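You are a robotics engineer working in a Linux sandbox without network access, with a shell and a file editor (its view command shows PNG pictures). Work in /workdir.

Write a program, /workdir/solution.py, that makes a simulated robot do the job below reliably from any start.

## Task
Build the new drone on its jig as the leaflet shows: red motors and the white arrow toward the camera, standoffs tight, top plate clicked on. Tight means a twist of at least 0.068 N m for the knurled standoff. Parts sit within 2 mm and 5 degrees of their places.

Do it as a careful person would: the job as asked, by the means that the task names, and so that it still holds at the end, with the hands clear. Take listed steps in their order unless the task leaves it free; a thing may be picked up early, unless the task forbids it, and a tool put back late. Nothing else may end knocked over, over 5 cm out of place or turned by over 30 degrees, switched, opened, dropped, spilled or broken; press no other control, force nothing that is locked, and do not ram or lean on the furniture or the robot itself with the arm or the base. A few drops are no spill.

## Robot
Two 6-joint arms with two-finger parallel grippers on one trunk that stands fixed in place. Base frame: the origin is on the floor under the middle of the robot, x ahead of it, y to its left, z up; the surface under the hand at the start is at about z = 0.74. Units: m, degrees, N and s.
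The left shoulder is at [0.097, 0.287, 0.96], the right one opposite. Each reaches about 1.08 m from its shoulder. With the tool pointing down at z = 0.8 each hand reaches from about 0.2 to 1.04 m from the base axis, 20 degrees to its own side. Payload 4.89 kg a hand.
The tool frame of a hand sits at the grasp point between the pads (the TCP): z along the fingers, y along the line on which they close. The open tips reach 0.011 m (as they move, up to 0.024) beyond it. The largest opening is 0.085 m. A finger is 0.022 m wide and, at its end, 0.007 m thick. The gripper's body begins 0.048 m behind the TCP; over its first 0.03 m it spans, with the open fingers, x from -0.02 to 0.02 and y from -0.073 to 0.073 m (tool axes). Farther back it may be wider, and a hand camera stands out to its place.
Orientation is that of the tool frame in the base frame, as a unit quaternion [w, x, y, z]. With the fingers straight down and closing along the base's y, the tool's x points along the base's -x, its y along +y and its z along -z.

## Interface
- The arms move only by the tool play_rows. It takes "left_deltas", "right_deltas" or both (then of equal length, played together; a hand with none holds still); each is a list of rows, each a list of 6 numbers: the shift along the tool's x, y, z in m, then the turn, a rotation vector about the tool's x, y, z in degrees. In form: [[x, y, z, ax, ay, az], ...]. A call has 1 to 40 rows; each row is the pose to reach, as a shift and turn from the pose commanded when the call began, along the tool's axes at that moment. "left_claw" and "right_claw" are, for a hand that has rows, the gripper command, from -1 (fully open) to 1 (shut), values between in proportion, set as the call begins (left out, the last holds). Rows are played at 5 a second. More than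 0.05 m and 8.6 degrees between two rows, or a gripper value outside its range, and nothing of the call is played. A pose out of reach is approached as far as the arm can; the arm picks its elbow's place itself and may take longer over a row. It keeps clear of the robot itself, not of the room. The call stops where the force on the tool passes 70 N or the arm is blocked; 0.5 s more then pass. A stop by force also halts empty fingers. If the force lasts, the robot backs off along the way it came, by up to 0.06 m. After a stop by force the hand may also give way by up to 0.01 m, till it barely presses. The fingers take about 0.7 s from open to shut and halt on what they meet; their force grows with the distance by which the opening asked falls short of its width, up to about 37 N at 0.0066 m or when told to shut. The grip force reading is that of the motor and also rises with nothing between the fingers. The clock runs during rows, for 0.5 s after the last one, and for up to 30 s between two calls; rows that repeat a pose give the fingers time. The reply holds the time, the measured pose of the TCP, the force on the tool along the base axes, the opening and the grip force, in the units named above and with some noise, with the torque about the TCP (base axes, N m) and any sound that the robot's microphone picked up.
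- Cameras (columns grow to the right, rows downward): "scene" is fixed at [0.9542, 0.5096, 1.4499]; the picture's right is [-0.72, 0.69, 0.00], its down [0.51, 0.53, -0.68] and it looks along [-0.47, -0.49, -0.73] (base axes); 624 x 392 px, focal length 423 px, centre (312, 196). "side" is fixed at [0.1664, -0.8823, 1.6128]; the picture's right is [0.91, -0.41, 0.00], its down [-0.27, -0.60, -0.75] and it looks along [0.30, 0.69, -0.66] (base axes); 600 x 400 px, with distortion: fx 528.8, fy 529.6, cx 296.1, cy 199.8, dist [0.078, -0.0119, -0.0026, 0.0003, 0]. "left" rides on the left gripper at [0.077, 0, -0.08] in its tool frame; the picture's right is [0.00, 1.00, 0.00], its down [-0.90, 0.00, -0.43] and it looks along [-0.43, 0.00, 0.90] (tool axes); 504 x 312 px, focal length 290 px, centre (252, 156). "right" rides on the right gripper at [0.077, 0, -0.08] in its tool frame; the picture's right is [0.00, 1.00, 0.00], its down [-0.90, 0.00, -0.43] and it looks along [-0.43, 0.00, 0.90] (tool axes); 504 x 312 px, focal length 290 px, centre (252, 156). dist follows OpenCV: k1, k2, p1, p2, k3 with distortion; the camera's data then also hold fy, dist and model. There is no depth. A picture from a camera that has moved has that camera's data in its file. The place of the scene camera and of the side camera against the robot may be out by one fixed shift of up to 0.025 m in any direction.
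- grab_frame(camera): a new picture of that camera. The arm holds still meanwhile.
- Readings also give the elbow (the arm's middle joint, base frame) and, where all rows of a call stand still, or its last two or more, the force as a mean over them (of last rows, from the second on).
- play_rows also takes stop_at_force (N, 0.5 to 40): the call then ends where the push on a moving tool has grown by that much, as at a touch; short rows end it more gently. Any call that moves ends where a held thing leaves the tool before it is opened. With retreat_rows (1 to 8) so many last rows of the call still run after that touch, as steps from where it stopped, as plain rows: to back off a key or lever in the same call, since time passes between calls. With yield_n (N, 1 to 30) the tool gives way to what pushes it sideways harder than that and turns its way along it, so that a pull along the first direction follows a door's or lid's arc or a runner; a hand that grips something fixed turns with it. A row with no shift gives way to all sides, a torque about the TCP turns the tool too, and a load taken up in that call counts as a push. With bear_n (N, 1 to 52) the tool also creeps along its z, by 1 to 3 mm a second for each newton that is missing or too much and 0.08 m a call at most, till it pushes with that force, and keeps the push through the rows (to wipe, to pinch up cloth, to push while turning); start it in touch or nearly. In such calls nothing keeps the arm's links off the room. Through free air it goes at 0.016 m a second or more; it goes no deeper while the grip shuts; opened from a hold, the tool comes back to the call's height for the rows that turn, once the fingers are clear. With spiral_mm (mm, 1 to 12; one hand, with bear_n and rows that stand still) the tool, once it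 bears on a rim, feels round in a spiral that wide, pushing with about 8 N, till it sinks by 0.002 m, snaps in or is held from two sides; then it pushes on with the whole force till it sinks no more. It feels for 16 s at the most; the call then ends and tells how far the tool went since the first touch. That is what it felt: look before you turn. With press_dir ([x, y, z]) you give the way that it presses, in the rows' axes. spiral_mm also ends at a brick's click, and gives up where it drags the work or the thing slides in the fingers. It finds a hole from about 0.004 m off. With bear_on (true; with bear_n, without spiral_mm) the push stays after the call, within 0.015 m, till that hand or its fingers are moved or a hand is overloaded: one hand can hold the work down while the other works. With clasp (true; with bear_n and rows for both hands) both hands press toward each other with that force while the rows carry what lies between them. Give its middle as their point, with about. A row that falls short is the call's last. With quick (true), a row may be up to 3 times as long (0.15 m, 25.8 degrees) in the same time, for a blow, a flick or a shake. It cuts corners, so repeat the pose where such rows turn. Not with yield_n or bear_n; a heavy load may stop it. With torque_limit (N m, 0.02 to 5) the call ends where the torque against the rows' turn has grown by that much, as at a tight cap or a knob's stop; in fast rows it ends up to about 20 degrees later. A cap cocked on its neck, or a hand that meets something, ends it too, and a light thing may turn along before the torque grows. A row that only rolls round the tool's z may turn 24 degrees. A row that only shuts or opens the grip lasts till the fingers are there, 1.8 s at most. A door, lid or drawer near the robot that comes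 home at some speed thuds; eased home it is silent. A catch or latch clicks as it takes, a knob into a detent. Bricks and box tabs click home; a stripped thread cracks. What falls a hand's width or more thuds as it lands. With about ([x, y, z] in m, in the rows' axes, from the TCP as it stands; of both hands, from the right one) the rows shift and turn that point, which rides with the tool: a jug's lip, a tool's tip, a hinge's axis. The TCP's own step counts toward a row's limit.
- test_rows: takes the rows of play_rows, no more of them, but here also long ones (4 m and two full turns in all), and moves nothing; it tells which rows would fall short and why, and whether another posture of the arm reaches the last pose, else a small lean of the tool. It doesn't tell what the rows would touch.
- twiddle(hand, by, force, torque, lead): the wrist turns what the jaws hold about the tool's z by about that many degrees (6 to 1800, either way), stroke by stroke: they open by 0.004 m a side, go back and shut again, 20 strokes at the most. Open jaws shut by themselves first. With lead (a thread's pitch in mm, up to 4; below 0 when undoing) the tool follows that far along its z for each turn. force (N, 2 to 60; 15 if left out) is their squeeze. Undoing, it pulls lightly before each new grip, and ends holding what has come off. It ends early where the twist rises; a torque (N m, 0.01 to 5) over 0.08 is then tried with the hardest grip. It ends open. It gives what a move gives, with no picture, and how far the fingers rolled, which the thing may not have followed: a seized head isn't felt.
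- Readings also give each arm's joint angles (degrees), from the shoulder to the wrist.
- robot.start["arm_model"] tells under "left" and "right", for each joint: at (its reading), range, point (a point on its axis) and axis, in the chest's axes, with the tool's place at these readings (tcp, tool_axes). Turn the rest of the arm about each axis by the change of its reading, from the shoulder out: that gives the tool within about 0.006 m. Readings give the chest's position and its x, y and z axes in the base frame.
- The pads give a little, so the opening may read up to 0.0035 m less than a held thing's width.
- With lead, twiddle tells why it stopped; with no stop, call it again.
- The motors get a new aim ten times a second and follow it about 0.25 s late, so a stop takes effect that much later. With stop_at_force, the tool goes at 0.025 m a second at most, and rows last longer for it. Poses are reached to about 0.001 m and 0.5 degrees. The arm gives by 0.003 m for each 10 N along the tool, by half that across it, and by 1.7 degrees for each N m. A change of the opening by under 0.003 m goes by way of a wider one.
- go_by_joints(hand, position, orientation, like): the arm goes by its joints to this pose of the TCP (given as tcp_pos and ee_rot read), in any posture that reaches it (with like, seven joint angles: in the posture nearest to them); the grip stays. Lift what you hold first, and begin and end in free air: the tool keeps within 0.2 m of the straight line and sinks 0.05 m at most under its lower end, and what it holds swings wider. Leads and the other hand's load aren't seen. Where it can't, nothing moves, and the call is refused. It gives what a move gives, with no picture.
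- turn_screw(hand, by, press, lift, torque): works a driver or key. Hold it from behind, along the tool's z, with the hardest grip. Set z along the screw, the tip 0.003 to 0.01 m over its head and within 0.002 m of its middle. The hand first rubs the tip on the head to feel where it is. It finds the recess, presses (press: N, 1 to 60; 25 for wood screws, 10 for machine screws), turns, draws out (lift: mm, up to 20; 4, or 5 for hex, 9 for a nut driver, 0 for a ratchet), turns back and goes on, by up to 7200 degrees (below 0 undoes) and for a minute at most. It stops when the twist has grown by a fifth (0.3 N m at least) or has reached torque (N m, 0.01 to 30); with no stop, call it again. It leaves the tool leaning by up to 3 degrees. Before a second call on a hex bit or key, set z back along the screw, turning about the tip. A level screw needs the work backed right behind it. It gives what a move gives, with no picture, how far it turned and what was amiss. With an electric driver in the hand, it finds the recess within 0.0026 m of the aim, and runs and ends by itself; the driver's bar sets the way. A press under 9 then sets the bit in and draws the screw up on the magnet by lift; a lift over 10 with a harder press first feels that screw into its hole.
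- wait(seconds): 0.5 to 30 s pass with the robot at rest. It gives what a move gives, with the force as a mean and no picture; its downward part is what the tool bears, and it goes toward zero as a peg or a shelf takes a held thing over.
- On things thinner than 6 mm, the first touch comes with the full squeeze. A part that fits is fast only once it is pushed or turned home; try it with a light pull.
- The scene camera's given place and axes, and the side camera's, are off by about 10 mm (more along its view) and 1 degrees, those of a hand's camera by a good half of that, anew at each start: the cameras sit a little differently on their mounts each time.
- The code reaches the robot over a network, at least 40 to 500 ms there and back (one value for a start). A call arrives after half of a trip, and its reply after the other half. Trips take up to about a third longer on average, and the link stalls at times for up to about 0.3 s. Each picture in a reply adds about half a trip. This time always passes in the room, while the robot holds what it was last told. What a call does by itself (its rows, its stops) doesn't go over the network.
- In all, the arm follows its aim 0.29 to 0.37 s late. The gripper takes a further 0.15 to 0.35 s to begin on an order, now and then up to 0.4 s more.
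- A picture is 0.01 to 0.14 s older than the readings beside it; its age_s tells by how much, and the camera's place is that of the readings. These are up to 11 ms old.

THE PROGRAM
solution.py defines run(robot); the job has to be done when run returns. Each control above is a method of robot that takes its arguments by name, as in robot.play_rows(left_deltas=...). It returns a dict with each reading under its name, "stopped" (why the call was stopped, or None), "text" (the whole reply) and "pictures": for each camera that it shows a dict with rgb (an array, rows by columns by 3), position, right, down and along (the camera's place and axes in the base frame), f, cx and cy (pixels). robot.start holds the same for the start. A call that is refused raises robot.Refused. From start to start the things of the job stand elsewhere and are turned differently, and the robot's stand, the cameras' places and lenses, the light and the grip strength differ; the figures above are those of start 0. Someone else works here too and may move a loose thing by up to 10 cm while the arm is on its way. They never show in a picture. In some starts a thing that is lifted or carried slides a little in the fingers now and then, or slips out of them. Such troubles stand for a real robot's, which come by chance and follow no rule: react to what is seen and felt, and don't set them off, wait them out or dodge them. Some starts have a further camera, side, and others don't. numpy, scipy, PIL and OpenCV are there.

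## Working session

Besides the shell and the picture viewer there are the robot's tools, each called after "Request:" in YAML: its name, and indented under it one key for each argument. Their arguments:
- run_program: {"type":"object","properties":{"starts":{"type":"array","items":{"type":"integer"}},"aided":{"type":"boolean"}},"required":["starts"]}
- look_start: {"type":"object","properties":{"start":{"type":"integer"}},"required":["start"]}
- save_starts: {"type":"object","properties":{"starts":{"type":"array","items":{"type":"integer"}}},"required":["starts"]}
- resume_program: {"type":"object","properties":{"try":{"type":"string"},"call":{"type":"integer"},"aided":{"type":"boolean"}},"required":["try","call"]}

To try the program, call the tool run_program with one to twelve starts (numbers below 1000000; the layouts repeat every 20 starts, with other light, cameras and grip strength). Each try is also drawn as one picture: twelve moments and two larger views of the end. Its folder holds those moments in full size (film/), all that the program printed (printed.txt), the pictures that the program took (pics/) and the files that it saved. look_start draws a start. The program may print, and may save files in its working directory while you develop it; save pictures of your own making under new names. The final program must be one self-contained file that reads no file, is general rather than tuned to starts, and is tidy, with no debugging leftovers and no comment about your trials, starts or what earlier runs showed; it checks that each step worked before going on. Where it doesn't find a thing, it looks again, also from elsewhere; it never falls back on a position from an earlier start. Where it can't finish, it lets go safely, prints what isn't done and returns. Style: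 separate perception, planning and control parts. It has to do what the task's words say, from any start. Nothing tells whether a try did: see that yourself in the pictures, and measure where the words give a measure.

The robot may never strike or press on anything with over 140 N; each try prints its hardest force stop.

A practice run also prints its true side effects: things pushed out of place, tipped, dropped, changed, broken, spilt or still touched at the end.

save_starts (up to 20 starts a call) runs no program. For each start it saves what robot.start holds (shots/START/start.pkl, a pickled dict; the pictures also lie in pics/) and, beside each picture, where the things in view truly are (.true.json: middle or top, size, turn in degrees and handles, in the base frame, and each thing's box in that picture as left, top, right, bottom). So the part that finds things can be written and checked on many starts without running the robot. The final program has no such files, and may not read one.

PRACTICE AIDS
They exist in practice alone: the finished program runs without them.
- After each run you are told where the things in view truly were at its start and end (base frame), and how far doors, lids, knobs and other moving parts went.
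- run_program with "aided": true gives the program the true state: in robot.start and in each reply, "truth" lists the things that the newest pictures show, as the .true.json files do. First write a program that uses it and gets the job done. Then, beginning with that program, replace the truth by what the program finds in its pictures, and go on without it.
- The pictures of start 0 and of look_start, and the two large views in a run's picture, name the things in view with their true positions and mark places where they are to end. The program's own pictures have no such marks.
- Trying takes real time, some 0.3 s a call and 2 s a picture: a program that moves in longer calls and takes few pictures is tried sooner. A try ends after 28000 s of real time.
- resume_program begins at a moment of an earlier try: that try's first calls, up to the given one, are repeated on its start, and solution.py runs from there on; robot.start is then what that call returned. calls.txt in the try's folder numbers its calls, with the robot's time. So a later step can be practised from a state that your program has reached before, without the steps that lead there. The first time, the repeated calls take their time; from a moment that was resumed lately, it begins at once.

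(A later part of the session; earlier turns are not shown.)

View /workdir/runs/019_start58/film.png

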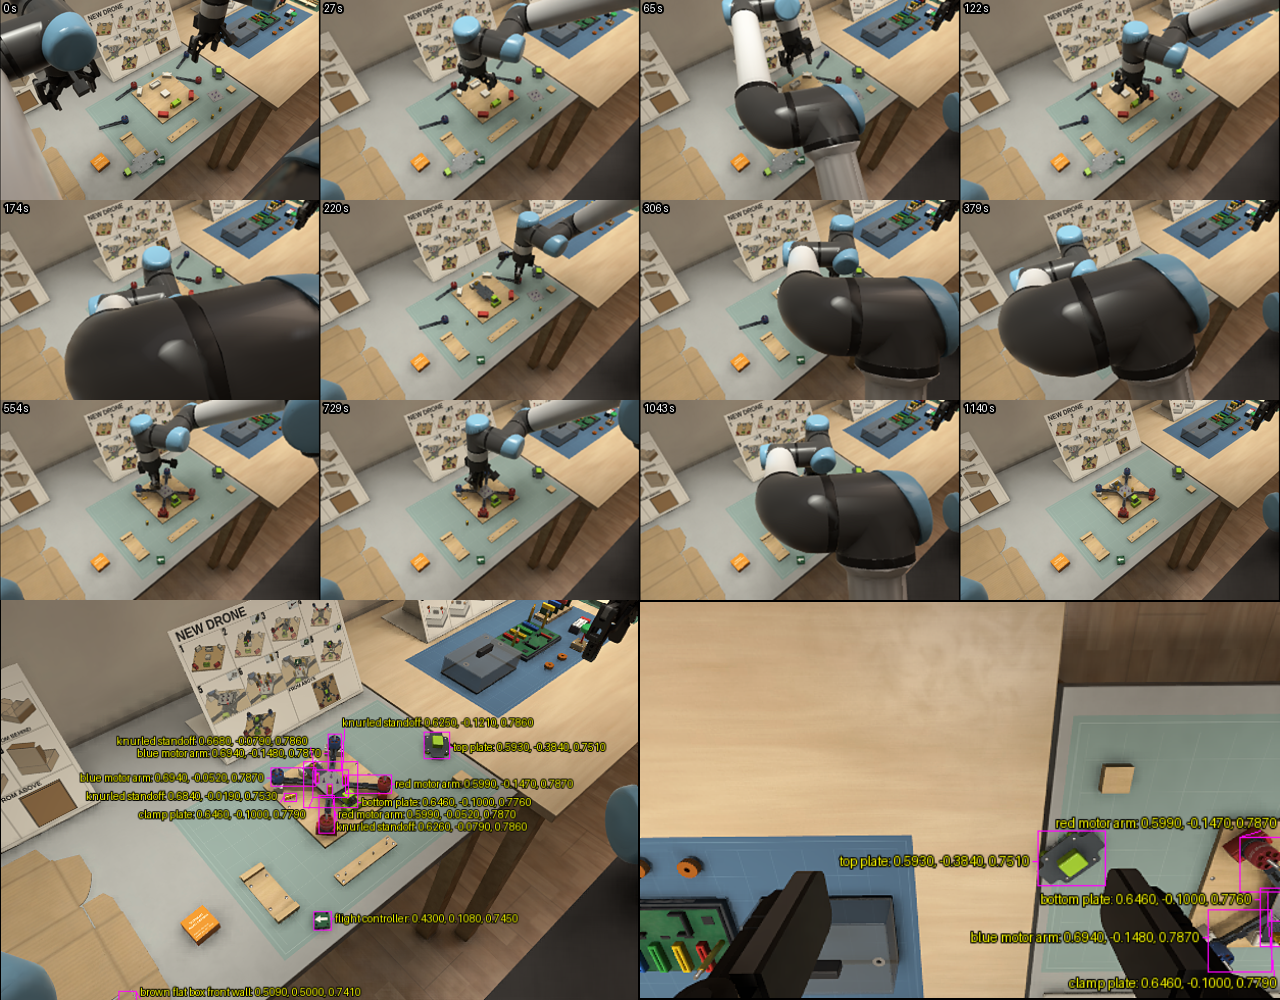

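```bash
cd /workdir; ls; ls src dev; wc -l src/*; cat src/d_control.py
```

```text
dev
pics
runs
shots
solution.py
src
start0
v
dev:
a2_tmp.py
ba.py
ba2.py
base0.py
build.py
cal.pkl
cal003.npy
fin.py
geo.py
gf.py
jig.pkl
jig2.pkl
jig3.pkl
lg.sh
m1.py
m2.py
m3.py
meas.py
mock.py
off.py
ortho0.py
parts.pkl
sm.sh
t1.py
t10.py
t11.py
t12.py
t2.py
t20.py
t21.py
t22.py
t23.py
t24.py
t3.py
t4.py
t5.py
t6.py
t7.py
t8.py
t9.py
u.py
x_1.py
x_2.py
x_3.py
x_4.py
x_common.py
x_harness.py
x_job.py
x_lib.py
x_pre.py
x_small.py
x_survey.py
x_tight.py

src:
a_geometry.py
a_shapes.py
b_fit.py
b_jig.py
b_parts.py
b_scene.py
c_kin.py
c_plan.py
d_control.py
e_job.py
  281 src/a_geometry.py
   93 src/a_shapes.py
  154 src/b_fit.py
  152 src/b_jig.py
  143 src/b_parts.py
  100 src/b_scene.py
   76 src/c_kin.py
  241 src/c_plan.py
  127 src/d_control.py
  322 src/e_job.py
 1689 total


# ======================================================================================
# Control
# ======================================================================================
TWIST, THREAD_PITCH = 0.1, 0.5


class Trouble(Exception):
    """A step did not go as planned."""


class Link:
    """The robot's calls, the newest readings, and the sounds heard."""

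    def __init__(self, robot):
        self.robot, self.readings, self.sounds = robot, robot.start, []

    def call(self, name, **arguments):
        try:
            reply = getattr(self.robot, name)(**arguments)
        except self.robot.Refused as refusal:
            raise Trouble(f"{name} was refused: {refusal}")
        if "time" in reply:
            self.readings = reply
        self.sounds += [line for line in reply["text"].splitlines() if line.startswith("heard")]
        return reply


class Hand:
    """One arm with its gripper and camera."""

    def __init__(self, link, side):
        self.link, self.side = link, side
        self.arm = Kinematics(link.readings["arm_model"][side], link.readings, self.pose)
        self.mount = Mount()
        self.load = None

    def reading(self, name):
        return np.array(self.link.readings[f"{self.side}_{name}"], float)

    @property
    def pose(self):
        pose = frame(self.reading("tcp_pos") * 1000)
        pose[:3, :3] = Rotation.from_quat(np.roll(self.reading("ee_rot"), -1)).as_matrix()
        return pose

    @property
    def width(self):
        return float(self.reading("width")) * 1000

    @property
    def holds(self):
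        return self.load is not None and self.width > self.load.width * 0.6

    def play(self, poses, opening=None, **options):
        """Leads the tool through the poses. Returns the reply of the last call made."""
        if opening is not None:
            options[f"{self.side}_claw"] = claw_command(opening)
        start = self.pose
        while True:
            steps = [inverse(start) @ pose for pose in poses[:40]]
            turns = [turn_of(step) for step in steps]
            count = next((k for k, turn in enumerate(turns) if np.linalg.norm(turn) > 165), len(steps))
            rows = [[*(step[:3, 3] / 1000), *turn] for step, turn in zip(steps[:count], turns)]
            reply = self.link.call("play_rows", **{f"{self.side}_deltas": np.round(rows, 6).tolist()}, **options)
            start, poses = poses[count - 1], poses[count:]
            if reply["stopped"] or not poses:
                return reply

    def travel(self, waypoints, opening=None, settle=0, step=45):
        """Goes through free air along straight lines, turning the way that the wrist's range allows."""
        poses = self.arm.path([self.pose] + list(waypoints), step)
        reply = self.play(poses + poses[-1:] * settle, opening)
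        if reply["stopped"] or gap(self.pose, poses[-1])[0] > 14:
            raise Trouble(f"the {self.side} hand stopped on its way: {reply['stopped'] or 'out of reach'}")

    def risen(self, height):
        """The pose this much higher, or as high as the arm reaches."""
        poses = (raised(self.pose, max(height, 0) * share) for share in (1, 0.8, 0.6, 0.4, 0.2))
        return next((pose for pose in poses if self.arm.solve(pose, 2) is not None), self.pose)

    def settle(self, goal, point=(0, 0, 0), within=0.5, tries=6):
        """Corrects the tool's pose by its readings till a point that rides with it is at its goal. Returns the miss."""
        for attempt in range(tries + 1):
            miss = apply(goal, point) - apply(self.pose, point)
            turn = turn_of(goal @ inverse(self.pose))
            if attempt == tries or (np.linalg.norm(miss * (1, 1, 0.6)) < within + 0.08 * attempt and np.linalg.norm(turn) < 0.7):
                return miss
            pose = turned_about(self.pose, apply(self.pose, point), turn * (np.linalg.norm(turn) > 0.55))
            self.play([shifted(pose, miss * (1.0 if np.linalg.norm(miss) > 1.5 else 0.65))])

    def feel(self, shift, force=3.0, step=1.0, **options):
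        """Moves slowly by a shift (base axes) till it meets something. Returns whether it did."""
        count = max(1, int(np.ceil(np.linalg.norm(shift) / step)))
        poses = [shifted(self.pose, np.multiply(shift, k / count)) for k in range(1, count + 1)]
        return bool(self.play(poses, stop_at_force=force, **options)["stopped"])

    def hold(self, opening=None, rows=2, **options):
        return self.play([self.pose] * rows, opening, **options)

    def press(self, force, shift=(0, 0, 0), **options):
        """Bears down with a force, while it moves sideways by a shift."""
        down = -UP @ self.pose[:3, :3]
        poses = [shifted(self.pose, np.multiply(shift, share)) for share in (0.5, 1, 1, 1)]
        self.play(poses, bear_n=force, press_dir=down.tolist(), **options)

    def tighten(self):
        """Screws down the standoff between the fingers till the twist is reached twice running. Returns the angle turned."""
        turned = 0
        while turned < 3600:
            reply = self.link.call("twiddle", hand=self.side, by=1800, force=15, torque=TWIST, lead=THREAD_PITCH)
            rolled, stop = abs(reply["fingers rolled"]), reply["stopped"] or ""
            turned += max(rolled, 20)
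            if "torque asked for" in stop and rolled < 15:
                return turned
            if "on nothing" in stop:
                raise Trouble("the standoff has left the fingers")
        raise Trouble("the standoff does not get tight")

    def view(self):
        picture = self.link.call("grab_frame", camera=self.side)["pictures"][self.side]
        return View(picture, self.pose, self.mount, self.width)


def claw_command(opening):
    return float(np.clip(1 - opening / 42.5, -1, 1))
```

```bash
cd /workdir; cat src/e_job.py
```

```text
# ======================================================================================
# The job
# ======================================================================================
PARKS = {"left": frame((400, 520, 1050)) @ DOWN, "right": frame((400, -520, 1050)) @ DOWN}
# Views as (x, y, z) from the jig, distance, yaw and slant.
ROUND_THE_JIG = [((0, 0, 15), 240, yaw, slant) for yaw, slant in ((-70, 40), (0, 0), (0, 50), (80, 40), (160, 20))]
SWEEPS = {"right": [((x, -215, 0), 310, 0, 15) for x in (-200, -70, 60)] + [((170, -200, 0), 330, 0, 25), ((230, -130, 40), 380, 0, 50),
          ((230, 0, 40), 380, 0, 50), ((150, 20, 0), 330, 0, 25), ((-70, 20, 0), 310, 0, 15), ((-200, 20, 0), 310, 0, 15)],
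          "left": [((x, 260, 0), 310, 0, 15) for x in (-200, -70, 60)] + [((170, 260, 0), 330, 0, 25), ((230, 330, 40), 380, 0, 50),
          ((230, 200, 40), 380, 0, 50)]}

NUDGES = np.array([(0, 0), (0, 0), (0.8, 0), (-0.8, 0), (0, 0.8), (0, -0.8)])


class Job:
    def __init__(self, robot):
        self.link = Link(robot)
        self.hands = {side: Hand(self.link, side) for side in ("right", "left")}
        self.scene = None

    def use(self, side):
        """The hand of this side, with the other one out of its way."""
        for hand in self.hands.values():
            if hand.side != side and gap(hand.pose, PARKS[hand.side])[0] > 20:
                hand.travel([hand.risen(1000 - hand.pose[2, 3]), PARKS[hand.side]])
        return self.hands[side]

    def locate_jig(self):
        hand = self.use("right")
        for x, y in ((600, -50), (620, 60), (600, -150), (520, 0), (700, -50), (500, -150)):
            hand.travel([looking_at((x, y, TABLE), 440, 0, 15)], settle=2)
            jig = find_jig(hand.view())
            if jig is not None:
                return jig
        raise Trouble("the jig was not found")

    def survey(self):
        jig, views = self.locate_jig(), {}
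        for side, mirror in (("right", 1), ("left", -1)):
            hand, views[side] = self.use(side), []
            for place, distance, yaw, slant in SWEEPS[side] + ROUND_THE_JIG:
                pose = looking_at(apply(jig, place), distance, yaw * mirror, slant)
                if hand.arm.solve(pose, 5) is not None:
                    hand.travel([pose], settle=2)
                    views[side].append(hand.view())
        everything = views["right"] + views["left"]
        jig = calibrate(jig, [view for view in everything if len(visible_edges(JIG, jig, view)[0]) > 200])
        for own in views.values():
            balance_colours(jig, own)
        self.scene = Scene(jig, everything)
        self.scene.add_found(KINDS, everything)

    def route(self, hand, goal, opening):
        return plan_route(hand.arm, hand.pose, goal, max(opening or 0, hand.width), hand.load, self.scene)

    def go(self, hand, goal, opening=None):
        """Takes the hand, with what it holds, to a pose by a free way."""
        route = self.route(hand, goal, opening)
        if route is None:
            raise Trouble("there is no free way for the hand")
        hand.travel(route, opening, settle=1)

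    # ---------------------------------------------------------------------------- looking
    def view_from(self, hand, poses):
        """The view from the first of these poses that is safe to take, as a list of one or none."""
        scene = self.scene
        for pose in poses:
            if reaches(hand.arm, pose, scene, 3) and room(pose, 85, scene.things(), scene.table + 45) > 9:
                route = self.route(hand, pose, 85)
                if route:
                    hand.travel(route, 85, settle=1)
                    return [hand.view()]
        return []

    def close_views(self, hand, tool):
        views = []
        for x, y in ((-15, -50), (-15, 50), (0, 0)):
            views += self.view_from(hand, (tool @ frame((x, y * share, -back)) for back in (50, 75, 110, 150) for share in (1, 0.5)))
        if not views:
            raise Trouble("the hand cannot get a close look")
        return views

    def inspect(self, move):
        """Looks closely at a part that is about to be taken. Returns whether it is still there."""
        move.thing.trouble[move.grip] += 1
        views = self.close_views(self.use(move.hand.side), move.thing.pose @ move.grip.pose)
        move.thing.trouble[move.grip] -= 1
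        return self.scene.measure(move.thing, views)

    def tell_ends(self, hand, standoff):
        """Finds the closed end of a lying standoff and makes that its top. Returns whether it could."""
        unevenness = []
        for end, outward in ((0, -1), (2 * STANDOFF.middle[2], 1)):
            yaw = np.degrees(np.arctan2(*(-outward * standoff.pose[1::-1, 2])))
            poses = (looking_at(apply(standoff.pose, (0, 0, end)), distance, yaw + turn, slant)
                     for distance, slant in ((165, 45), (200, 38)) for turn in (0, 25, -25))
            unevenness.append(min((end_unevenness(standoff.pose, end, view, self.scene.things(standoff))
                                   for view in self.view_from(hand, poses)), default=np.inf))
        if min(unevenness) > 0.045 or max(unevenness) < 1.8 * min(unevenness):
            return False
        if unevenness[0] < unevenness[1]:
            standoff.pose = other_way_round(standoff.pose)
        return True

    def search(self, shape):
        """Looks for a missing part: round the place where it was last seen, then on the jig, then everywhere."""
        scene, near = self.scene, self.scene.last_seen.pop(shape, None)
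        rounds = [(side, SWEEPS[side]) for side in SWEEPS] + [("right", ROUND_THE_JIG)]
        if near is not None:
            x, y, _ = apply(inverse(scene.jig), near)
            side = "left" if near[1] > 0 else "right"
            rounds = [(side, [((x + dx, y + dy, 0), 280, 0, slant) for dx, dy, slant in ((-30, -60, 5), (-30, 60, 5), (40, 0, 30))]),
                      (side, [((x, y, 0), 240, yaw, 35) for yaw in (-90, 0, 90, 160)])] + rounds[::-1]
        wanted, views = scene.missing(shape), []
        for side, sights in rounds:
            hand = self.use(side)
            for place, distance, yaw, slant in sights:
                views += self.view_from(hand, (looking_at(apply(scene.jig, place), distance + more, yaw, slant) for more in (0, 60)))
            scene.add_found([shape], views)
            if scene.missing(shape) < wanted:
                return

    # --------------------------------------------------------------------------- handling
    def take(self, move):
        """Closes the fingers on a part, and checks by their opening and by a picture that they have it."""
        scene, hand, thing, grip = self.scene, self.use(move.hand.side), move.thing, move.grip
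        ground = support_height(thing.middle, scene.fixed, scene.table)
        if tilt_of(thing.pose) < 2 and abs(thing.pose[2, 3] - ground) < 2.2:
            thing.pose = level(thing.pose, ground)
        tool, opening = thing.pose @ grip.pose, grip.openings[0]
        thing.trouble[grip] += 1
        self.go(hand, tool @ frame((0, 0, -50)), opening)
        hand.travel([tool @ frame((0, 0, -21))], step=10)
        hand.settle(tool @ frame((0, 0, -21)), within=0.8)
        if hand.feel(tool[:3, 3] - hand.pose[:3, 3], 4, 3) and gap(hand.pose, tool)[0] > 4:
            raise Trouble(f"the fingers met something on their way to the {thing.shape.name}")
        hand.settle(tool, within=0.6, tries=4)
        hand.hold(0)
        load = Load(thing.shape, inverse(hand.pose) @ thing.pose, hand.view(), grip.width)
        if abs(hand.width - grip.width) > 3.5 or load.score < 0.3:
            hand.hold(opening)
            raise Trouble(f"the fingers missed the {thing.shape.name}")
        scene.loose.remove(thing)
        hand.load = load

    def carry(self, hand, goal):
        """Lifts the held part and takes it to a pose well over the goal."""
        hand.travel([hand.risen(35)], step=10)
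        self.go(hand, raised(goal, 45) @ inverse(hand.load.pose))

    def watch_load(self, hand):
        """Looks how the part sits in the fingers. Returns whether that could be made out."""
        if not hand.holds:
            raise Trouble(f"the {hand.load.shape.name} has left the fingers")
        return hand.load.follow(hand.view())

    def let_go(self, hand, pose):
        """Counts the held part as loose again, at this pose."""
        thing, hand.load = Thing(hand.load.shape, pose), None
        self.scene.loose.append(thing)
        return thing

    def withdraw(self, hand, opening):
        hand.hold(opening)
        hand.travel([hand.risen(40)], step=10)

    def put_down(self, hand, place):
        self.carry(hand, place)
        self.watch_load(hand)
        hand.travel([raised(place, 14) @ inverse(hand.load.pose)], step=10)
        hand.settle(raised(place, 14) @ inverse(hand.load.pose), within=1.5)
        if not hand.feel(-UP * 22, 2.5, 1.5):
            raise Trouble(f"the {hand.load.shape.name} did not come to rest")
        self.let_go(hand, place if tilt_of(place) > 45 else level(place, self.scene.table))
        self.withdraw(hand, hand.width + SPREAD)

    def shift(self, thing, goals):
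        """Sets a part down elsewhere, where it is out of the way and handy. Returns False if there is no way to."""
        scene, hands = self.scene, list(self.hands.values())
        move = plan_shift(scene, hands, thing, goals)
        if move is None:
            return False
        if self.inspect(move):
            move = plan_shift(scene, hands, thing, goals, lies(thing) and self.tell_ends(move.hand, thing))
            if move:
                self.take(move)
                self.put_down(move.hand, move.goal)
        return True

    def seat(self, hand, step, goal):
        """Lowers the held part onto its place by feel; where it does not go in, lifts it and tries a little aside."""
        aim = apply(goal, step.key)

        def miss():
            return apply(hand.pose @ hand.load.pose, step.key) - aim

        for nudge in NUDGES:
            if not self.watch_load(hand):
                raise Trouble(f"the {step.shape.name} has slid in the fingers")
            hover = shifted(goal, (*nudge, step.entry + 2)) @ inverse(hand.load.pose)
            hand.travel([hover], step=10)
            hand.settle(hover, apply(hand.load.pose, step.key))
            touched = hand.feel(-UP * (step.entry + 8), 2)
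            if touched and miss()[2] > step.home:
                hand.press(step.push, np.r_[nudge - miss()[:2], 0])
            if touched and miss()[2] > step.home and step.push > 4:
                hand.press(step.push, spiral_mm=2)
            if touched and hand.holds and -3 < miss()[2] < step.home and np.hypot(*miss()[:2]) < 2.2:
                return
            hand.travel([raised(hand.pose, step.entry + 6 - miss()[2])], step=6)
        raise Trouble(f"the {step.shape.name} does not go into its place")

    def check(self, hand, step, part):
        """Looks at a part that has been put in. Returns whether it sits in its place."""
        middle = (part.middle + self.scene.jig[:3, 3] * (1, 1, 0) + UP * part.middle[2]) / 2
        yaws = yaw_of(hand.pose) + np.array([0, 30, -30])
        tools = [frame(middle + UP * 15, yaw + 180) @ DOWN for yaw in yaws]
        views = self.close_views(hand, next((tool for tool in tools if reaches(hand.arm, tool, self.scene, 12)), tools[0]))
        self.scene.track_frame(views)
        if not self.scene.measure(part, views):
            return False
        aside, high, angle = step.error(self.scene, part.pose)
        return aside < 1.9 and abs(high) < 2.2 and angle < 3.5

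    def build_in(self, step, move):
        """Takes the part, puts it in its place, fastens it and checks it. Returns whether all is well."""
        hand, (aside, high, _) = move.hand, step.error(self.scene, move.thing.pose)
        self.take(move)
        if not (step.shape in (STANDOFF, TOP) and aside < 4 and high < step.home + 1):
            self.carry(hand, move.goal)
            self.seat(hand, step, move.goal)
        if step.shape is TOP:
            hand.press(15)
            if not any("snap" in sound for sound in self.link.sounds):
                raise Trouble("the top plate has not clicked")
        part = self.let_go(hand, move.goal)
        if step.shape is STANDOFF:
            hand.tighten()
        self.withdraw(hand, move.grip.openings[1])
        if not self.check(hand, step, part):
            return False
        self.scene.loose.remove(part)
        self.scene.built.append(part)
        return True

    def recover(self):
        """Brings the hands up clear of the work, and empty."""
        scene = self.scene
        for hand in self.hands.values():
            if hand.load and not hand.holds:
                scene.last_seen[hand.load.shape], hand.load = hand.pose[:3, 3], None
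            if not hand.load and hand.reading("gripper_force") > 5:
                hand.hold(hand.width + SPREAD)
            rise = scene.table + 95 - lowest(hand_things(hand.pose, hand.width))
            if rise > 2:
                hand.travel([hand.risen(rise)], step=10)
            if hand.load:
                held = Thing(hand.load.shape, hand.pose @ hand.load.pose)
                for place in free_places(scene, held, *((90, 4.9) if lies(held) else (0, 0))):
                    tool = place @ inverse(hand.load.pose)
                    if reaches(hand.arm, tool, scene) and room(tool, hand.width + SPREAD, scene.things(), scene.table - 3) > 5:
                        self.put_down(hand, place)
                        break

    # -------------------------------------------------------------------------- the steps
    def advance(self, step):
        """Does the next thing that a step needs. Returns whether the step is done."""
        scene, hands, goals = self.scene, list(self.hands.values()), step.goals(self.scene)
        parts = [thing for thing in scene.loose if thing.shape is step.shape]
        for shape in [shape for shape in scene.last_seen if scene.missing(shape) > 0] or [step.shape] * (not parts):
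            self.search(shape)
            return False
        if any(self.shift(thing, [None]) for thing in scene.loose if thing not in parts and scene.over_the_jig(thing)):
            return False
        standing = [part for part in parts if not lies(part)]
        move = best_move(scene, hands, standing, GRIPS[step.shape], goals)
        if move is None:
            for thing in (in_the_way(scene, hands, standing, goals) if standing else []) + parts:
                if self.shift(thing, goals if thing in parts else [None]):
                    return False
            raise Trouble(f"there is no way to grip the {step.shape.name}")
        if self.inspect(move):
            move = best_move(scene, [move.hand], [move.thing], [move.grip], step.goals(scene))
            return bool(move) and self.build_in(step, move)
        return False

    def carry_out(self, step):
        """Works at a step till it is done. Returns False if it cannot be."""
        troubled = False
        self.link.sounds.clear()
        for _ in range(20):
            try:
                if troubled:
                    self.recover()
                    troubled = False
                if self.advance(step):
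                    return True
            except Trouble as trouble:
                print(f"Trying again: {trouble}.")
                troubled = True
        return False

    def finish(self):
        """Puts down whatever is still held, and takes the hands away."""
        if self.scene:
            self.recover()
        for side in self.hands:
            self.use(side)


def run(robot):
    job, steps = Job(robot), list(STEPS)
    try:
        job.survey()
        while steps and job.carry_out(steps[0]):
            steps.pop(0)
        job.finish()
    except Trouble as trouble:
        print(f"Stopped: {trouble}.")
    print("Not built in: " + ", ".join(step.shape.name for step in steps) if steps else "The drone is built.")
```

```bash
cd /workdir; cat src/c_plan.py
```

```text
SPREAD = 9.0


class Grip:
    """A way to hold a shape: where the finger tips are on it, the tool's yaw and pitch, and the width there.

    The fingers come down at the first of the openings, and let go at the second.
    """

    def __init__(self, tips, yaw, width, pitch=0.0, cost=0.0, release=SPREAD):
        self.pose = frame(tips, yaw, pitch) @ DOWN @ frame((0, 0, -tip_reach(width)))
        self.tips, self.yaw, self.width, self.cost = np.array(tips, float), yaw, width, cost
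        self.openings = width + SPREAD, width + release


def variants(grips, slide):
    """The grips, and for cramped places the same with the fingers slid aside or leaning."""
    return grips + [Grip(grip.tips + apply(frame(yaw=grip.yaw), offset), grip.yaw, grip.width, pitch, grip.cost + cost)
                    for grip in grips for side in (-1, 1)
                    for offset, pitch, cost in (((side * slide, 0, 0), 0, 2), ((0, 0, 3.5), side * 20, 3))]


def slanted_grip(yaw, slant):
    """Takes a lying standoff with the corner of the pads, so that the hand can also stand it up."""
    corner = np.array([3.7, 0, 4 + 22 * np.sin(np.radians(slant))])
    return Grip(corner - apply(frame(pitch=-slant), (11, 0, 0)), yaw, 9.9, slant if yaw else -slant)


# The grips with which a part is built in leave its holes in sight of the camera. The others only serve to shift it.
ARM_GRIPS = [Grip((MOTOR - 5, 0, 8), 0, 27.6), Grip((MOTOR - 5, 0, 12), 0, 27.6, cost=0.5)]
GRIPS = {BOTTOM: [Grip((-56.5, 0, 9.5), 180, 21.8)], RED_ARM: ARM_GRIPS, BLUE_ARM: ARM_GRIPS,
         CLAMP_PLATE: [Grip((0, 0, 7.5), yaw, 31.1, release=4) for yaw in range(45, 360, 90)],
         STANDOFF: [Grip((0, 0, 14.5), yaw, 9.9) for yaw in range(0, 360, 20)],
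         CONTROLLER: [Grip((0, 0, 2.5), yaw, 28) for yaw in range(0, 360, 90)],
         TOP: [Grip((0, 0, 11), yaw, 24) for yaw in (0, 180)]}
ARM_SHIFTING_GRIPS = variants([Grip((MOTOR, 0, 11), yaw, 27.6) for yaw in range(0, 360, 30)], 6)
SHIFTING_GRIPS = {BOTTOM: variants(GRIPS[BOTTOM] + [Grip((-56.5, 0, 9.5), 0, 21.8, cost=1)], 8),
                  RED_ARM: ARM_SHIFTING_GRIPS, BLUE_ARM: ARM_SHIFTING_GRIPS, CLAMP_PLATE: variants(GRIPS[CLAMP_PLATE], 6),
                  STANDOFF: variants(GRIPS[STANDOFF], 7), CONTROLLER: variants(GRIPS[CONTROLLER], 12),
                  TOP: variants(GRIPS[TOP] + [Grip((0, 0, 11), yaw, 30, cost=1) for yaw in (90, 270)], 10)}
RAISING_GRIPS = [slanted_grip(0, 40), slanted_grip(180, 57)]
LYING_GRIPS = [Grip((3.4, 0, z), yaw, 9.9, 90 if yaw else -90, abs(z - 12) / 8) for z in (12, 6, 18, 0, 24) for yaw in (0, 180)]


class Step:
    """A step of the leaflet.

    The part goes to a place given in the frame of the plate that carries it, turned by any multiple
    of period. key is the point of it that has to be aimed, and entry the height from which
    that point can meet something. It is home at less than home over the place, under this push.
    """

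    def __init__(self, shape, base, place, period, entry, push, key=(0, 0, 0), home=1.5):
        self.shape, self.base, self.place, self.period = shape, base, place, period
        self.entry, self.push, self.key, self.home = entry, push, np.array(key, float), home

    def goals(self, scene):
        base = next((thing.pose for thing in scene.built if thing.shape is self.base), scene.jig)
        quarters = round(wrap(yaw_of(scene.jig) - yaw_of(base)) / 90)
        origin = level(base, scene.table) @ frame(yaw=90 * quarters)
        return [origin @ self.place @ frame(yaw=yaw) for yaw in range(0, 360, self.period)]

    def error(self, scene, pose):
        """How far a part at this pose is from its place: sideways and upward at its key point, and by what angle."""
        goal = min(self.goals(scene), key=lambda goal: gap(goal, pose)[1])
        miss = apply(pose, self.key) - apply(goal, self.key)
        return np.hypot(*miss[:2]), miss[2], tilt_of(pose) if self.shape is STANDOFF else gap(goal, pose)[1]


STEPS = ([Step(BOTTOM, JIG, frame((0, 0, 24)), 360, 8, 4, home=2.5)]
         + [Step(shape, BOTTOM, frame((0, 0, 27), yaw), 360, 15, 3, key=(STUD_HOLE, 0, 0), home=2.5)
            for shape, yaw in ((RED_ARM, 135), (RED_ARM, -135), (BLUE_ARM, 45), (BLUE_ARM, -45))]
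         + [Step(CLAMP_PLATE, BOTTOM, frame((0, 0, 31)), 90, 11, 5)]
         + [Step(STANDOFF, BOTTOM, frame((sx * STUD, sy * STUD, 33.5)), 20, 10, 5, home=4.2) for sx, sy in CORNERS]
         + [Step(CONTROLLER, CLAMP_PLATE, frame((0, 0, 35.5)), 360, 12, 5), Step(TOP, BOTTOM, frame((0, 0, 51.5)), 180, 8, 6)])


def distance_between(one, two):
    """The least distance between two things; only roughly where it is more than 25."""
    far = np.linalg.norm(one.middle - two.middle) - one.shape.radius - two.shape.radius
    least = max(far, 25)
    for a, b in ((one, two), (two, one)) if far < 25 else ():
        points = apply(inverse(b.pose) @ a.pose, a.shape.skin)
        points = points[b.shape.bounds.distance(points) < least]
        if len(points):
            least = min(least, b.shape.distance(points).min())
    return least


def hand_things(tool, opening):
    return [Thing(finger_shape(round(opening)), tool), Thing(WRIST, tool)]


def clearance(moving, things):
    return min(distance_between(a, b) for a in moving for b in things)


def lowest(things):
    return min(apply(thing.pose, thing.shape.skin)[:, 2].min() for thing in things)


def room(tool, opening, things, table):
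    """How near the hand comes to the things on its way down to this pose. The wrist needs more than the fingers."""
    fingers, wrist = hand_things(tool, opening)
    if lowest([fingers]) < table + 0.3 or lowest([wrist]) < table + 10:
        return -1.0
    return min(min(clearance([fingers], things), clearance([wrist], things) - 8)
               for back in (0, 20, 45) for fingers, wrist in [hand_things(tool @ frame((0, 0, -back)), opening)])


def reaches(arm, tool, scene, margin=8):
    """Whether the arm gets to the pose with its joints clear of the table and the things."""
    joints = arm.solve(tool, margin)
    if joints is None:
        return False
    points = arm.forward(joints)[1][2:5]
    return points[:, 2].min() > scene.table + 110 and all(thing.distance(points).min() > 90 for thing in scene.fixed)


Move = collections.namedtuple("Move", "hand thing grip goal")


def best_move(scene, hands, things, grips, goals, ignore=()):
    """The best way to take one of the things to one of the goals (or just to grip it, with a goal of None), or None."""
    known = {}

    def once(function, pose, *key):
        key = (np.round(pose, 1).tobytes(), *key)
        if key not in known:
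            known[key] = function()
        return known[key]

    def tools(move):
        return [pose @ move.grip.pose for pose in (move.thing.pose, move.goal) if pose is not None]

    def effort(move):
        yaws = [yaw_of(DOWN)] + [yaw_of(tool) for tool in tools(move)]
        across = abs(move.thing.middle[1] - move.hand.arm.points[0, 1])
        return move.grip.cost + np.abs(wrap(np.diff(yaws))) @ (1 / 120, 1 / 200)[:len(yaws) - 1] + across / 300 + move.thing.trouble[move.grip]

    def space(move):
        others = scene.things(move.thing, *ignore)
        for tool in tools(move):
            if not once(lambda: all(reaches(move.hand.arm, raised(tool, z), scene) for z in (0, 50)), tool, move.hand):
                return -1.0
        return min(once(lambda: room(tool, opening, others, scene.table), tool, move.thing)
                   for tool, opening in zip(tools(move), move.grip.openings))

    best, best_space = None, 1.0
    moves = [move for move in map(Move._make, itertools.product(hands, things, grips, goals)) if move.thing.trouble[move.grip] < 3]
    for move in sorted(moves, key=effort):
        if space(move) > best_space + 0.5:
            best, best_space = move, space(move)
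            if best_space > 6:
                break
    return best


def free_places(scene, thing, lean, height):
    """Poses on the mat in which a thing, leaning by this angle, has plenty of space round it; the handiest first."""
    origin, cell = apply(scene.jig, (-400, -500, 0))[:2], 4.0

    def cells(points):
        return np.clip((points[..., :2] - origin) / cell, 0, 249).astype(int)

    vacant = np.ones((250, 250), np.uint8)
    for other in scene.things(thing):
        vacant[tuple(cells(apply(other.pose, other.shape.skin)).T)] = 0
    field = cv2.distanceTransform(cv2.erode(vacant, np.ones((3, 3))), cv2.DIST_L2, 5) * cell
    spots = apply(scene.jig, [(x, y, height) for x in range(-200, 101, 15) for y in range(-270, 271, 15)])
    found = []
    for yaw in range(0, 360, 30):
        pose = frame(yaw=yaw, pitch=lean)
        pose = shifted(pose, -apply(pose, thing.shape.middle) * (1, 1, 0))
        outline = apply(pose, thing.shape.skin[::5])
        space = field[tuple(cells(spots[:, None] + outline).T)].min(0)
        inside = (np.abs(apply(inverse(scene.jig), spots[:, None] + outline)[..., :2] + (45, 0)) < (185, 295)).all((1, 2))
        way = np.linalg.norm(spots - thing.middle, axis=1) / 25 + abs(wrap(yaw - yaw_of(thing.pose))) / 60
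        cost = np.where(inside & (space > 10), way - np.minimum(space, 36), np.inf)
        for _ in range(4):
            if np.isfinite(cost.min()):
                found.append((cost.min(), shifted(pose, spots[cost.argmin()])))
                cost[np.linalg.norm(spots - spots[cost.argmin()], axis=1) < 50] = np.inf
    return [pose for _, pose in sorted(found, key=lambda entry: entry[0])]


def plan_shift(scene, hands, thing, goals, may_raise=False):
    """A move that puts the thing on a free place from which it can go on to one of the goals, or None.

    A lying standoff is stood up if it may be; else it is laid where that can be done whichever end is its top.
    """
    if lies(thing):
        ways = [(RAISING_GRIPS, 7, 0.6)] * may_raise + [(LYING_GRIPS, 90, 4.9)]
    else:
        ways = [(SHIFTING_GRIPS[thing.shape], 0, 0)]
    for grips, lean, height in ways:
        first = best_move(scene, hands, [thing], grips, [None])
        for place in free_places(scene, thing, lean, height) if first else ():
            move = best_move(scene, [first.hand], [thing], [first.grip], [place])
            if lean == 90:
                onward = [(pose, RAISING_GRIPS, [None]) for pose in (place, other_way_round(place))]
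            else:
                onward = [(level(place), GRIPS[thing.shape], goals)]
            if move and all(best_move(scene, hands, [Thing(thing.shape, pose)], *rest, [thing]) for pose, *rest in onward):
                return move
    return None


def in_the_way(scene, hands, things, goals):
    """The loose things that keep the hands from taking one of the things to a goal."""
    move = best_move(scene, hands, things, GRIPS[things[0].shape], goals, scene.loose)
    tools = [pose @ move.grip.pose for pose in (move.thing.pose, move.goal)] if move else []
    return [other for other in scene.loose
            if any(other is not move.thing and room(tool, move.grip.width + SPREAD, [other], scene.table) < 3 for tool in tools)]


def other_way_round(pose):
    """A standoff's pose with its ends changed."""
    return pose @ frame((0, 0, 2 * STANDOFF.middle[2]), roll=180)


def plan_route(arm, start, goal, opening, load, scene):
    """Waypoints from start to goal, as low as is safe, or None. load is what the hand holds, if anything."""
    def at(pose, z):
        return raised(pose, max(0.0, z - pose[2, 3]))

    def spare(pose):
        moving = hand_things(pose, opening) + ([Thing(load.shape, pose @ load.pose)] if load else [])
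        return min(clearance(moving, things), lowest(moving) - scene.table - 36)

    things, hub, base = scene.things(), apply(scene.jig, (-80, 0, 0)), min(start[2, 3], goal[2, 3])
    for by_hub, z in itertools.product((False, True), base + np.array([0, 15, 30, 50, 80, 120, 180])):
        turning = [at(shifted(pose, np.r_[hub[:2] - pose[:2, 3], 0]), z) for pose in (start, goal)] if by_hub else []
        waypoints = [at(start, z)] + turning + [at(goal, z)]
        if all(arm.solve(pose, -1) is not None for pose in waypoints):
            needed = min(12, spare(waypoints[0]) - 1, spare(waypoints[-1]) - 1)
            if needed > 6 and all(spare(pose) > needed for pose in arm.path(waypoints, 15)):
                return waypoints + [goal]
    return None
```

```bash
cd /workdir; cat dev/x_harness.py dev/x_job.py dev/x_tight.py dev/mock.py dev/build.py dev/sm.sh
```

```text
import pickle, json, time, os, glob, traceback
np.set_printoptions(suppress=True, linewidth=200)
import warnings; warnings.filterwarnings('ignore','Gimbal')
def ps(T): return str(np.round(T[:3,3],2))+str(np.round(Rotation.from_matrix(T[:3,:3]).as_euler('ZYX',degrees=True),2))
LOG=open('log.txt','w')
def log(*a): print(*a,file=LOG,flush=True)
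class Logged:
    def __init__(s,robot,n=0): s.robot,s.start,s.Refused,s.n,s.views=robot,robot.start,robot.Refused,n,[]
    def __getattr__(s,name):
        def f(**a):
            try: r=getattr(s.robot,name)(**a)
            except s.Refused as e: log('REFUSED',name,e); raise
            s.n+=1
            side=a.get('hand') or a.get('camera') or ('left' if 'left_deltas' in a else 'right')
            if name=='grab_frame' or 'time' not in r: log('  #%d'%s.n,name,side); return r
            o={k.replace(side+'_',''):(round(v,2) if isinstance(v,float) else v) for k,v in a.items() if 'deltas' not in k and k!='hand'}
            first=r['text'].split('time:')[0].strip().replace('\n',' | ')
            extra=[l for l in r['text'].split('\n') if 'sound' in l.lower() or 'heard' in l.lower()]
            log('  #%d %.0fs'%(s.n,r['time']),side[0],name if name!='play_rows' else 'rows%d'%len(a[side+'_deltas']),o or '',np.round(np.array(r[side+'_tcp_pos'])*1000,1),'F',r[side+'_ft_force'],'w%.1f'%(r[side+'_width']*1000),'g%.0f'%r[side+'_gripper_force'],(r['stopped'] or '').replace('the force on the tool changed by as much as was asked; the commanded pose now lies on the row\'s line, as far along as the tool got','TOUCH').replace(' hand)',')'),first[:400],*extra,r.get('fingers rolled',''))
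            return r
        return f
class _P(pickle.Pickler):
    def persistent_id(s,o):
        if isinstance(o,Logged): return 'ROBOT'
        return _G.get(id(o)) if isinstance(o,(type,Shape,Grip)) else None
class _U(pickle.Unpickler):
    def persistent_load(s,n): return eval(n)
_G={id(v):k for k,v in list(globals().items()) if isinstance(v,Shape) or (isinstance(v,type) and v.__module__==Shape.__module__)}
_G.update({id(g):'GRIPS[%s][%d]'%(_G[id(sh)],k) for sh in GRIPS for k,g in enumerate(GRIPS[sh])})
View.__getstate__=lambda s:{k:v for k,v in s.__dict__.items() if k not in('slopes','edge_maps','fingers')}|{'w':s.fingers.blocks[0].pose[1,3]}
def _set(s,d):
    s.__dict__.update(d); s.fingers=finger_shape(round(-2*(d['w']+3.75)))
    smooth=cv2.GaussianBlur(s.rgb.astype(np.float32),(0,0),0.6); s.slopes=[cv2.Scharr(smooth,cv2.CV_32F,*o)/32 for o in((1,0),(0,1))]
View.__setstate__=_set
def dump(o,fn):
    with open(fn,'wb') as f: _P(f).dump(o)
def load(fn):
    with open(fn,'rb') as f: return _U(f).load()
def checkpoint(job,tag):
    r=job.link.readings; job.link.readings={k:v for k,v in r.items() if k!='pictures'}
    dump(job,'ck_%d_%.1f.pkl'%(ROBOT.n,r['time'])); job.link.readings=r; log('CHECKPOINT',ROBOT.n,tag)
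def begin(robot):
    """None for a fresh start, else the saved job."""
    global ROBOT
    ROBOT=Logged(robot)
    if robot.start['time']<1: return None
    start=os.getcwd().split('_start')[-1]
    def miss(f):
        r=load(f).link.readings
        return max(np.abs(np.subtract(r[k],robot.start[k])).max() for k in('left_tcp_pos','right_tcp_pos'))
    fs=[f for f in glob.glob(f'/workdir/runs/*_start{start}/ck_*.pkl') if abs(float(f[:-4].split('_')[-1])/robot.start['time']-1)<0.15]
    c=sorted((miss(f)>0.0006,round(abs(float(f[:-4].split('_')[-1])-robot.start['time'])/5),-os.path.getmtime(f),f) for f in fs)
    f=c[0][-1]; log('match',miss(f),robot.start['time'])
    job=load(f); ROBOT.n=int(f.split('_')[-2]); job.link.readings=robot.start; log('RESUMED',f); return job
_view=Hand.view
def _saved_view(s,*a,**k):
    v=_view(s,*a,**k); os.makedirs('v',exist_ok=True); dump(v,'v/%03d.pkl'%ROBOT.n); return v
Hand.view=_saved_view
def _wrap(cls,name,after=None,before=None):
    f=getattr(cls,name)
    def g(s,*a,**k):
        c=before(s,*a,**k) if before else None
        r=f(s,*a,**k)
        if after: after(s,r,c,*a,**k)
        return r
    setattr(cls,name,g)
def _rel(T): return ps(inverse(JOB.scene.jig)@T)
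def _tip(L,p): return np.round(np.r_[apply(p@inverse(L.first),L.pivot)-L.pivot,turn_of(p@inverse(L.first))],1)
_wrap(Scene,'measure',lambda s,r,c,t,V:log('measure',t.shape.name,c,'->',r,_rel(t.pose),[round(agreement(t.shape,t.pose,[v],s.things(t))[0],2) for v in V]),lambda s,t,V:_rel(t.pose))
_wrap(Scene,'track_frame',lambda s,r,c,V:log('frame',*[_rel(t.pose) for t in s.built if t.shape in(BOTTOM,CLAMP_PLATE)]))
_wrap(Scene,'add_found',lambda s,r,c,sh,V:[log('found',t.shape.name,_rel(t.pose),'%.2f'%t.score) for t in s.loose[c:]],lambda s,sh,V:len(s.loose))
def _li(s,r,c,shape,pose,view,w): s.first=pose; log('load',shape.name,ps(pose),'pin',_tip(s,s.pose),'%.2f'%s.score,'free',_tip(s,s.unpinned))
_wrap(Load,'__init__',_li)
def _lf(s,r,c,view):
    sc,f=s.fit(s.unpinned,view.in_hand()); log('follow',s.shape.name,'SLID' if c is not s.unpinned else '','pin',_tip(s,s.pose),'%.2f'%agreement(s.shape,s.pose,[view.in_hand()])[0],'free',_tip(s,f),'%.2f'%sc,'' if r else 'False')
_wrap(Load,'follow',_lf,lambda s,v:s.unpinned)
_AIM=[None]
def _m(h,r,c,*a,**k):
    if _AIM[0] and h.load: st,g=_AIM[0]; log('   miss',np.round(apply(h.pose@h.load.pose,st.key)-apply(g,st.key),1))
for _n in('settle','feel','press'): _wrap(Hand,_n,_m)
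_wrap(Job,'seat',lambda s,r,c,*a:_AIM.__setitem__(0,None),lambda s,h,st,g:(log('SEAT',st.shape.name,_rel(g)),_AIM.__setitem__(0,(st,g))))
_wrap(Job,'recover',None,lambda s:(log('RECOVER'),_AIM.__setitem__(0,None)))
_wrap(Job,'take',None,lambda s,m:log('TAKE',m.hand.side,m.thing.shape.name,_rel(m.thing.pose),'grip',ps(m.grip.pose),'to',m.goal is not None and _rel(m.goal)))
_wrap(Job,'search',None,lambda s,sh:log('SEARCH',sh.name,s.scene.last_seen.get(sh)))
_wrap(Job,'tell_ends',lambda s,r,c,*a:log('ENDS',r))
_wrap(Job,'check',lambda s,r,c,h,st,p:log('CHECK',st.shape.name,r,np.round(st.error(s.scene,p.pose),2)))
_wrap(Hand,'tighten',lambda s,r,c:log('TIGHT',r))
_eb=end_unevenness
def end_unevenness(*a): r=_eb(*a); log('end',r); return r
_T=Trouble.__init__
def _ti(s,*a): log('TROUBLE',*a); _T(s,*a)
Trouble.__init__=_ti
def print(*a,**k):
    import builtins
    if 'file' in k: builtins.print(*a,**k)
def run(robot):
    global JOB
    JOB=job=begin(robot)
    try:
        if job is None:
            JOB=job=Job(ROBOT); job.survey(); log('jig',ps(job.scene.jig),[t.shape.name for t in job.scene.fixed],'MISSING',[s.name for s in KINDS if job.scene.missing(s)>0])
            job.link.call('wait',seconds=0.5); checkpoint(job,'survey')
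        while len(job.scene.built)<len(STEPS):
            t=time.process_time(); ok=job.carry_out(STEPS[len(job.scene.built)]); log('STEP',len(job.scene.built),ok,'cpu %.0f'%(time.process_time()-t))
            if not ok: break
            job.link.call('wait',seconds=0.5); checkpoint(job,'step')
        if 'extra' in globals(): extra(job)
        job.finish(); log('END',len(job.scene.built))
    except Exception: log(traceback.format_exc()); log('END crash')
def _yaw(h,tag):
    r=h.link.call('grab_frame',camera=h.side); p=h.pose[:2,3]/1000
    T=r.get('truth') or []; T=T['things'] if isinstance(T,dict) else T
    c=[t for t in T if 'standoff' in t['name'] and np.hypot(*(np.array(t['centre'][:2])-p))<0.01]
    log('X',tag,'yaw',[(t['yaw'],t['centre'][2],t['tilt']) for t in c])
def _mom(h,n=3):
    m=[]
    for _ in range(n): h.link.call('wait',seconds=0.5); m.append(h.reading('moment')[2])
    return np.round(m,3)
def _probe(h,angles):
    start=h.pose; h.hold(0); h.hold(); p=h.pose; out=[('g',float(h.reading('gripper_force')),_mom(h))]; last=0
    for a in angles:
        h.link.call('play_rows',**{h.side+'_deltas':[[0,0,0,0,0,(a-last)*s] for s in(.5,1,1)]}); last=a
        out.append((round(-wrap(yaw_of(h.pose)-yaw_of(p)),1),_mom(h)))
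    log('X probe',' | '.join(' '.join(map(str,o)) for o in out)); h.hold(17); h.travel([start])
def _tw(h,**a):
    r=h.link.call('twiddle',hand=h.side,**a); log('X tw',a,r['fingers rolled'],r['stopped']); return r
_K=[0]
def _tighten(h):
    k=_K[0]; _K[0]+=1; total=0
    for _ in range(4):
        r=_tw(h,by=1800,force=15,torque=0.1,lead=0.5); total+=r['fingers rolled']
        if r['stopped']: break
    _yaw(h,'seat%d'%k)
    if k==0:
        _probe(h,(3,8,16)); _yaw(h,'fwd')
        _probe(h,(-1.2,-2.4,-4,-7,-12)); _yaw(h,'undo')
        _tw(h,by=120,force=15,torque=0.1); _yaw(h,'again')
    if k==1:
        _tw(h,by=60,force=15,torque=0.1); _yaw(h,'0.1')
        _tw(h,by=60,force=15,torque=0.2); _yaw(h,'0.2')
    if k==2:
        _tw(h,by=60,force=60,torque=0.12); _yaw(h,'hard')
        _probe(h,(3,8,16)); _yaw(h,'fwd')
    if k==3:
        _probe(h,(3,8,16)); _yaw(h,'fwd')
        _tw(h,by=60,force=15,torque=0.3); _yaw(h,'0.3')
    log('TIGHT',total); return total
Hand.tighten=_tighten
# smoke test of dev hooks: a robot whose hand simply goes where it is told
from off import *
job=ck(18,21); h=job.hands['left']
class M:
    class Refused(Exception): pass
    def __init__(s): s.start=dict(job.link.readings); s.pic=pickle.load(open('/workdir/shots/0/start.pkl','rb'))['pictures']
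    def r(s,**k): return dict(s.start,text='ok time: 1',stopped=None,pictures=s.pic,truth=truth(0))|k
    def wait(s,seconds): return s.r()
    def grab_frame(s,camera): return s.r()
    def play_rows(s,**k): return s.r()
    def twiddle(s,**k): return s.r(**{'fingers rolled':700.,'stopped':'the twist at the wrist rose to the torque asked for'})
os.chdir('/tmp'); ROBOT=Logged(M()); job.link.robot=ROBOT; JOB=job
exec(open('/workdir/dev/x_job.py').read()); exec(open('/workdir/dev/'+sys.argv[1]).read())
for k in range(4): h.tighten()
os.system('grep -v "^  #" /tmp/log.txt | cut -c1-200 | head -12')
import sys,glob
def source(): return ''.join(open(f).read() for f in sorted(glob.glob('/workdir/src/*.py')))
if __name__=='__main__':
    open('/workdir/solution.py','w').write(source()+''.join('\n\n'+open('/workdir/dev/'+f).read() for f in sys.argv[1:]))
#!/bin/bash
# summary of a run: events other than plain success
for d in /workdir/runs/$1_start*; do echo "== $(basename $d) $(grep -E '^  #[0-9]+ [0-9]+s' $d/log.txt | tail -1 | awk '{print $2}') $(grep -E '^END' $d/log.txt | tr '\n' ' ') tight: $(grep ^TIGHT $d/log.txt | awk '{printf "%s ", $2}')"
grep -E '^(TROUBLE|SEARCH|ENDS|Traceback|[A-Za-z]*Error|REFUSED)|SLID|False|MISSING \[.+\]|heard: [^s]' $d/log.txt | cut -c1-${2:-170} | head -${3:-14}; done
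```

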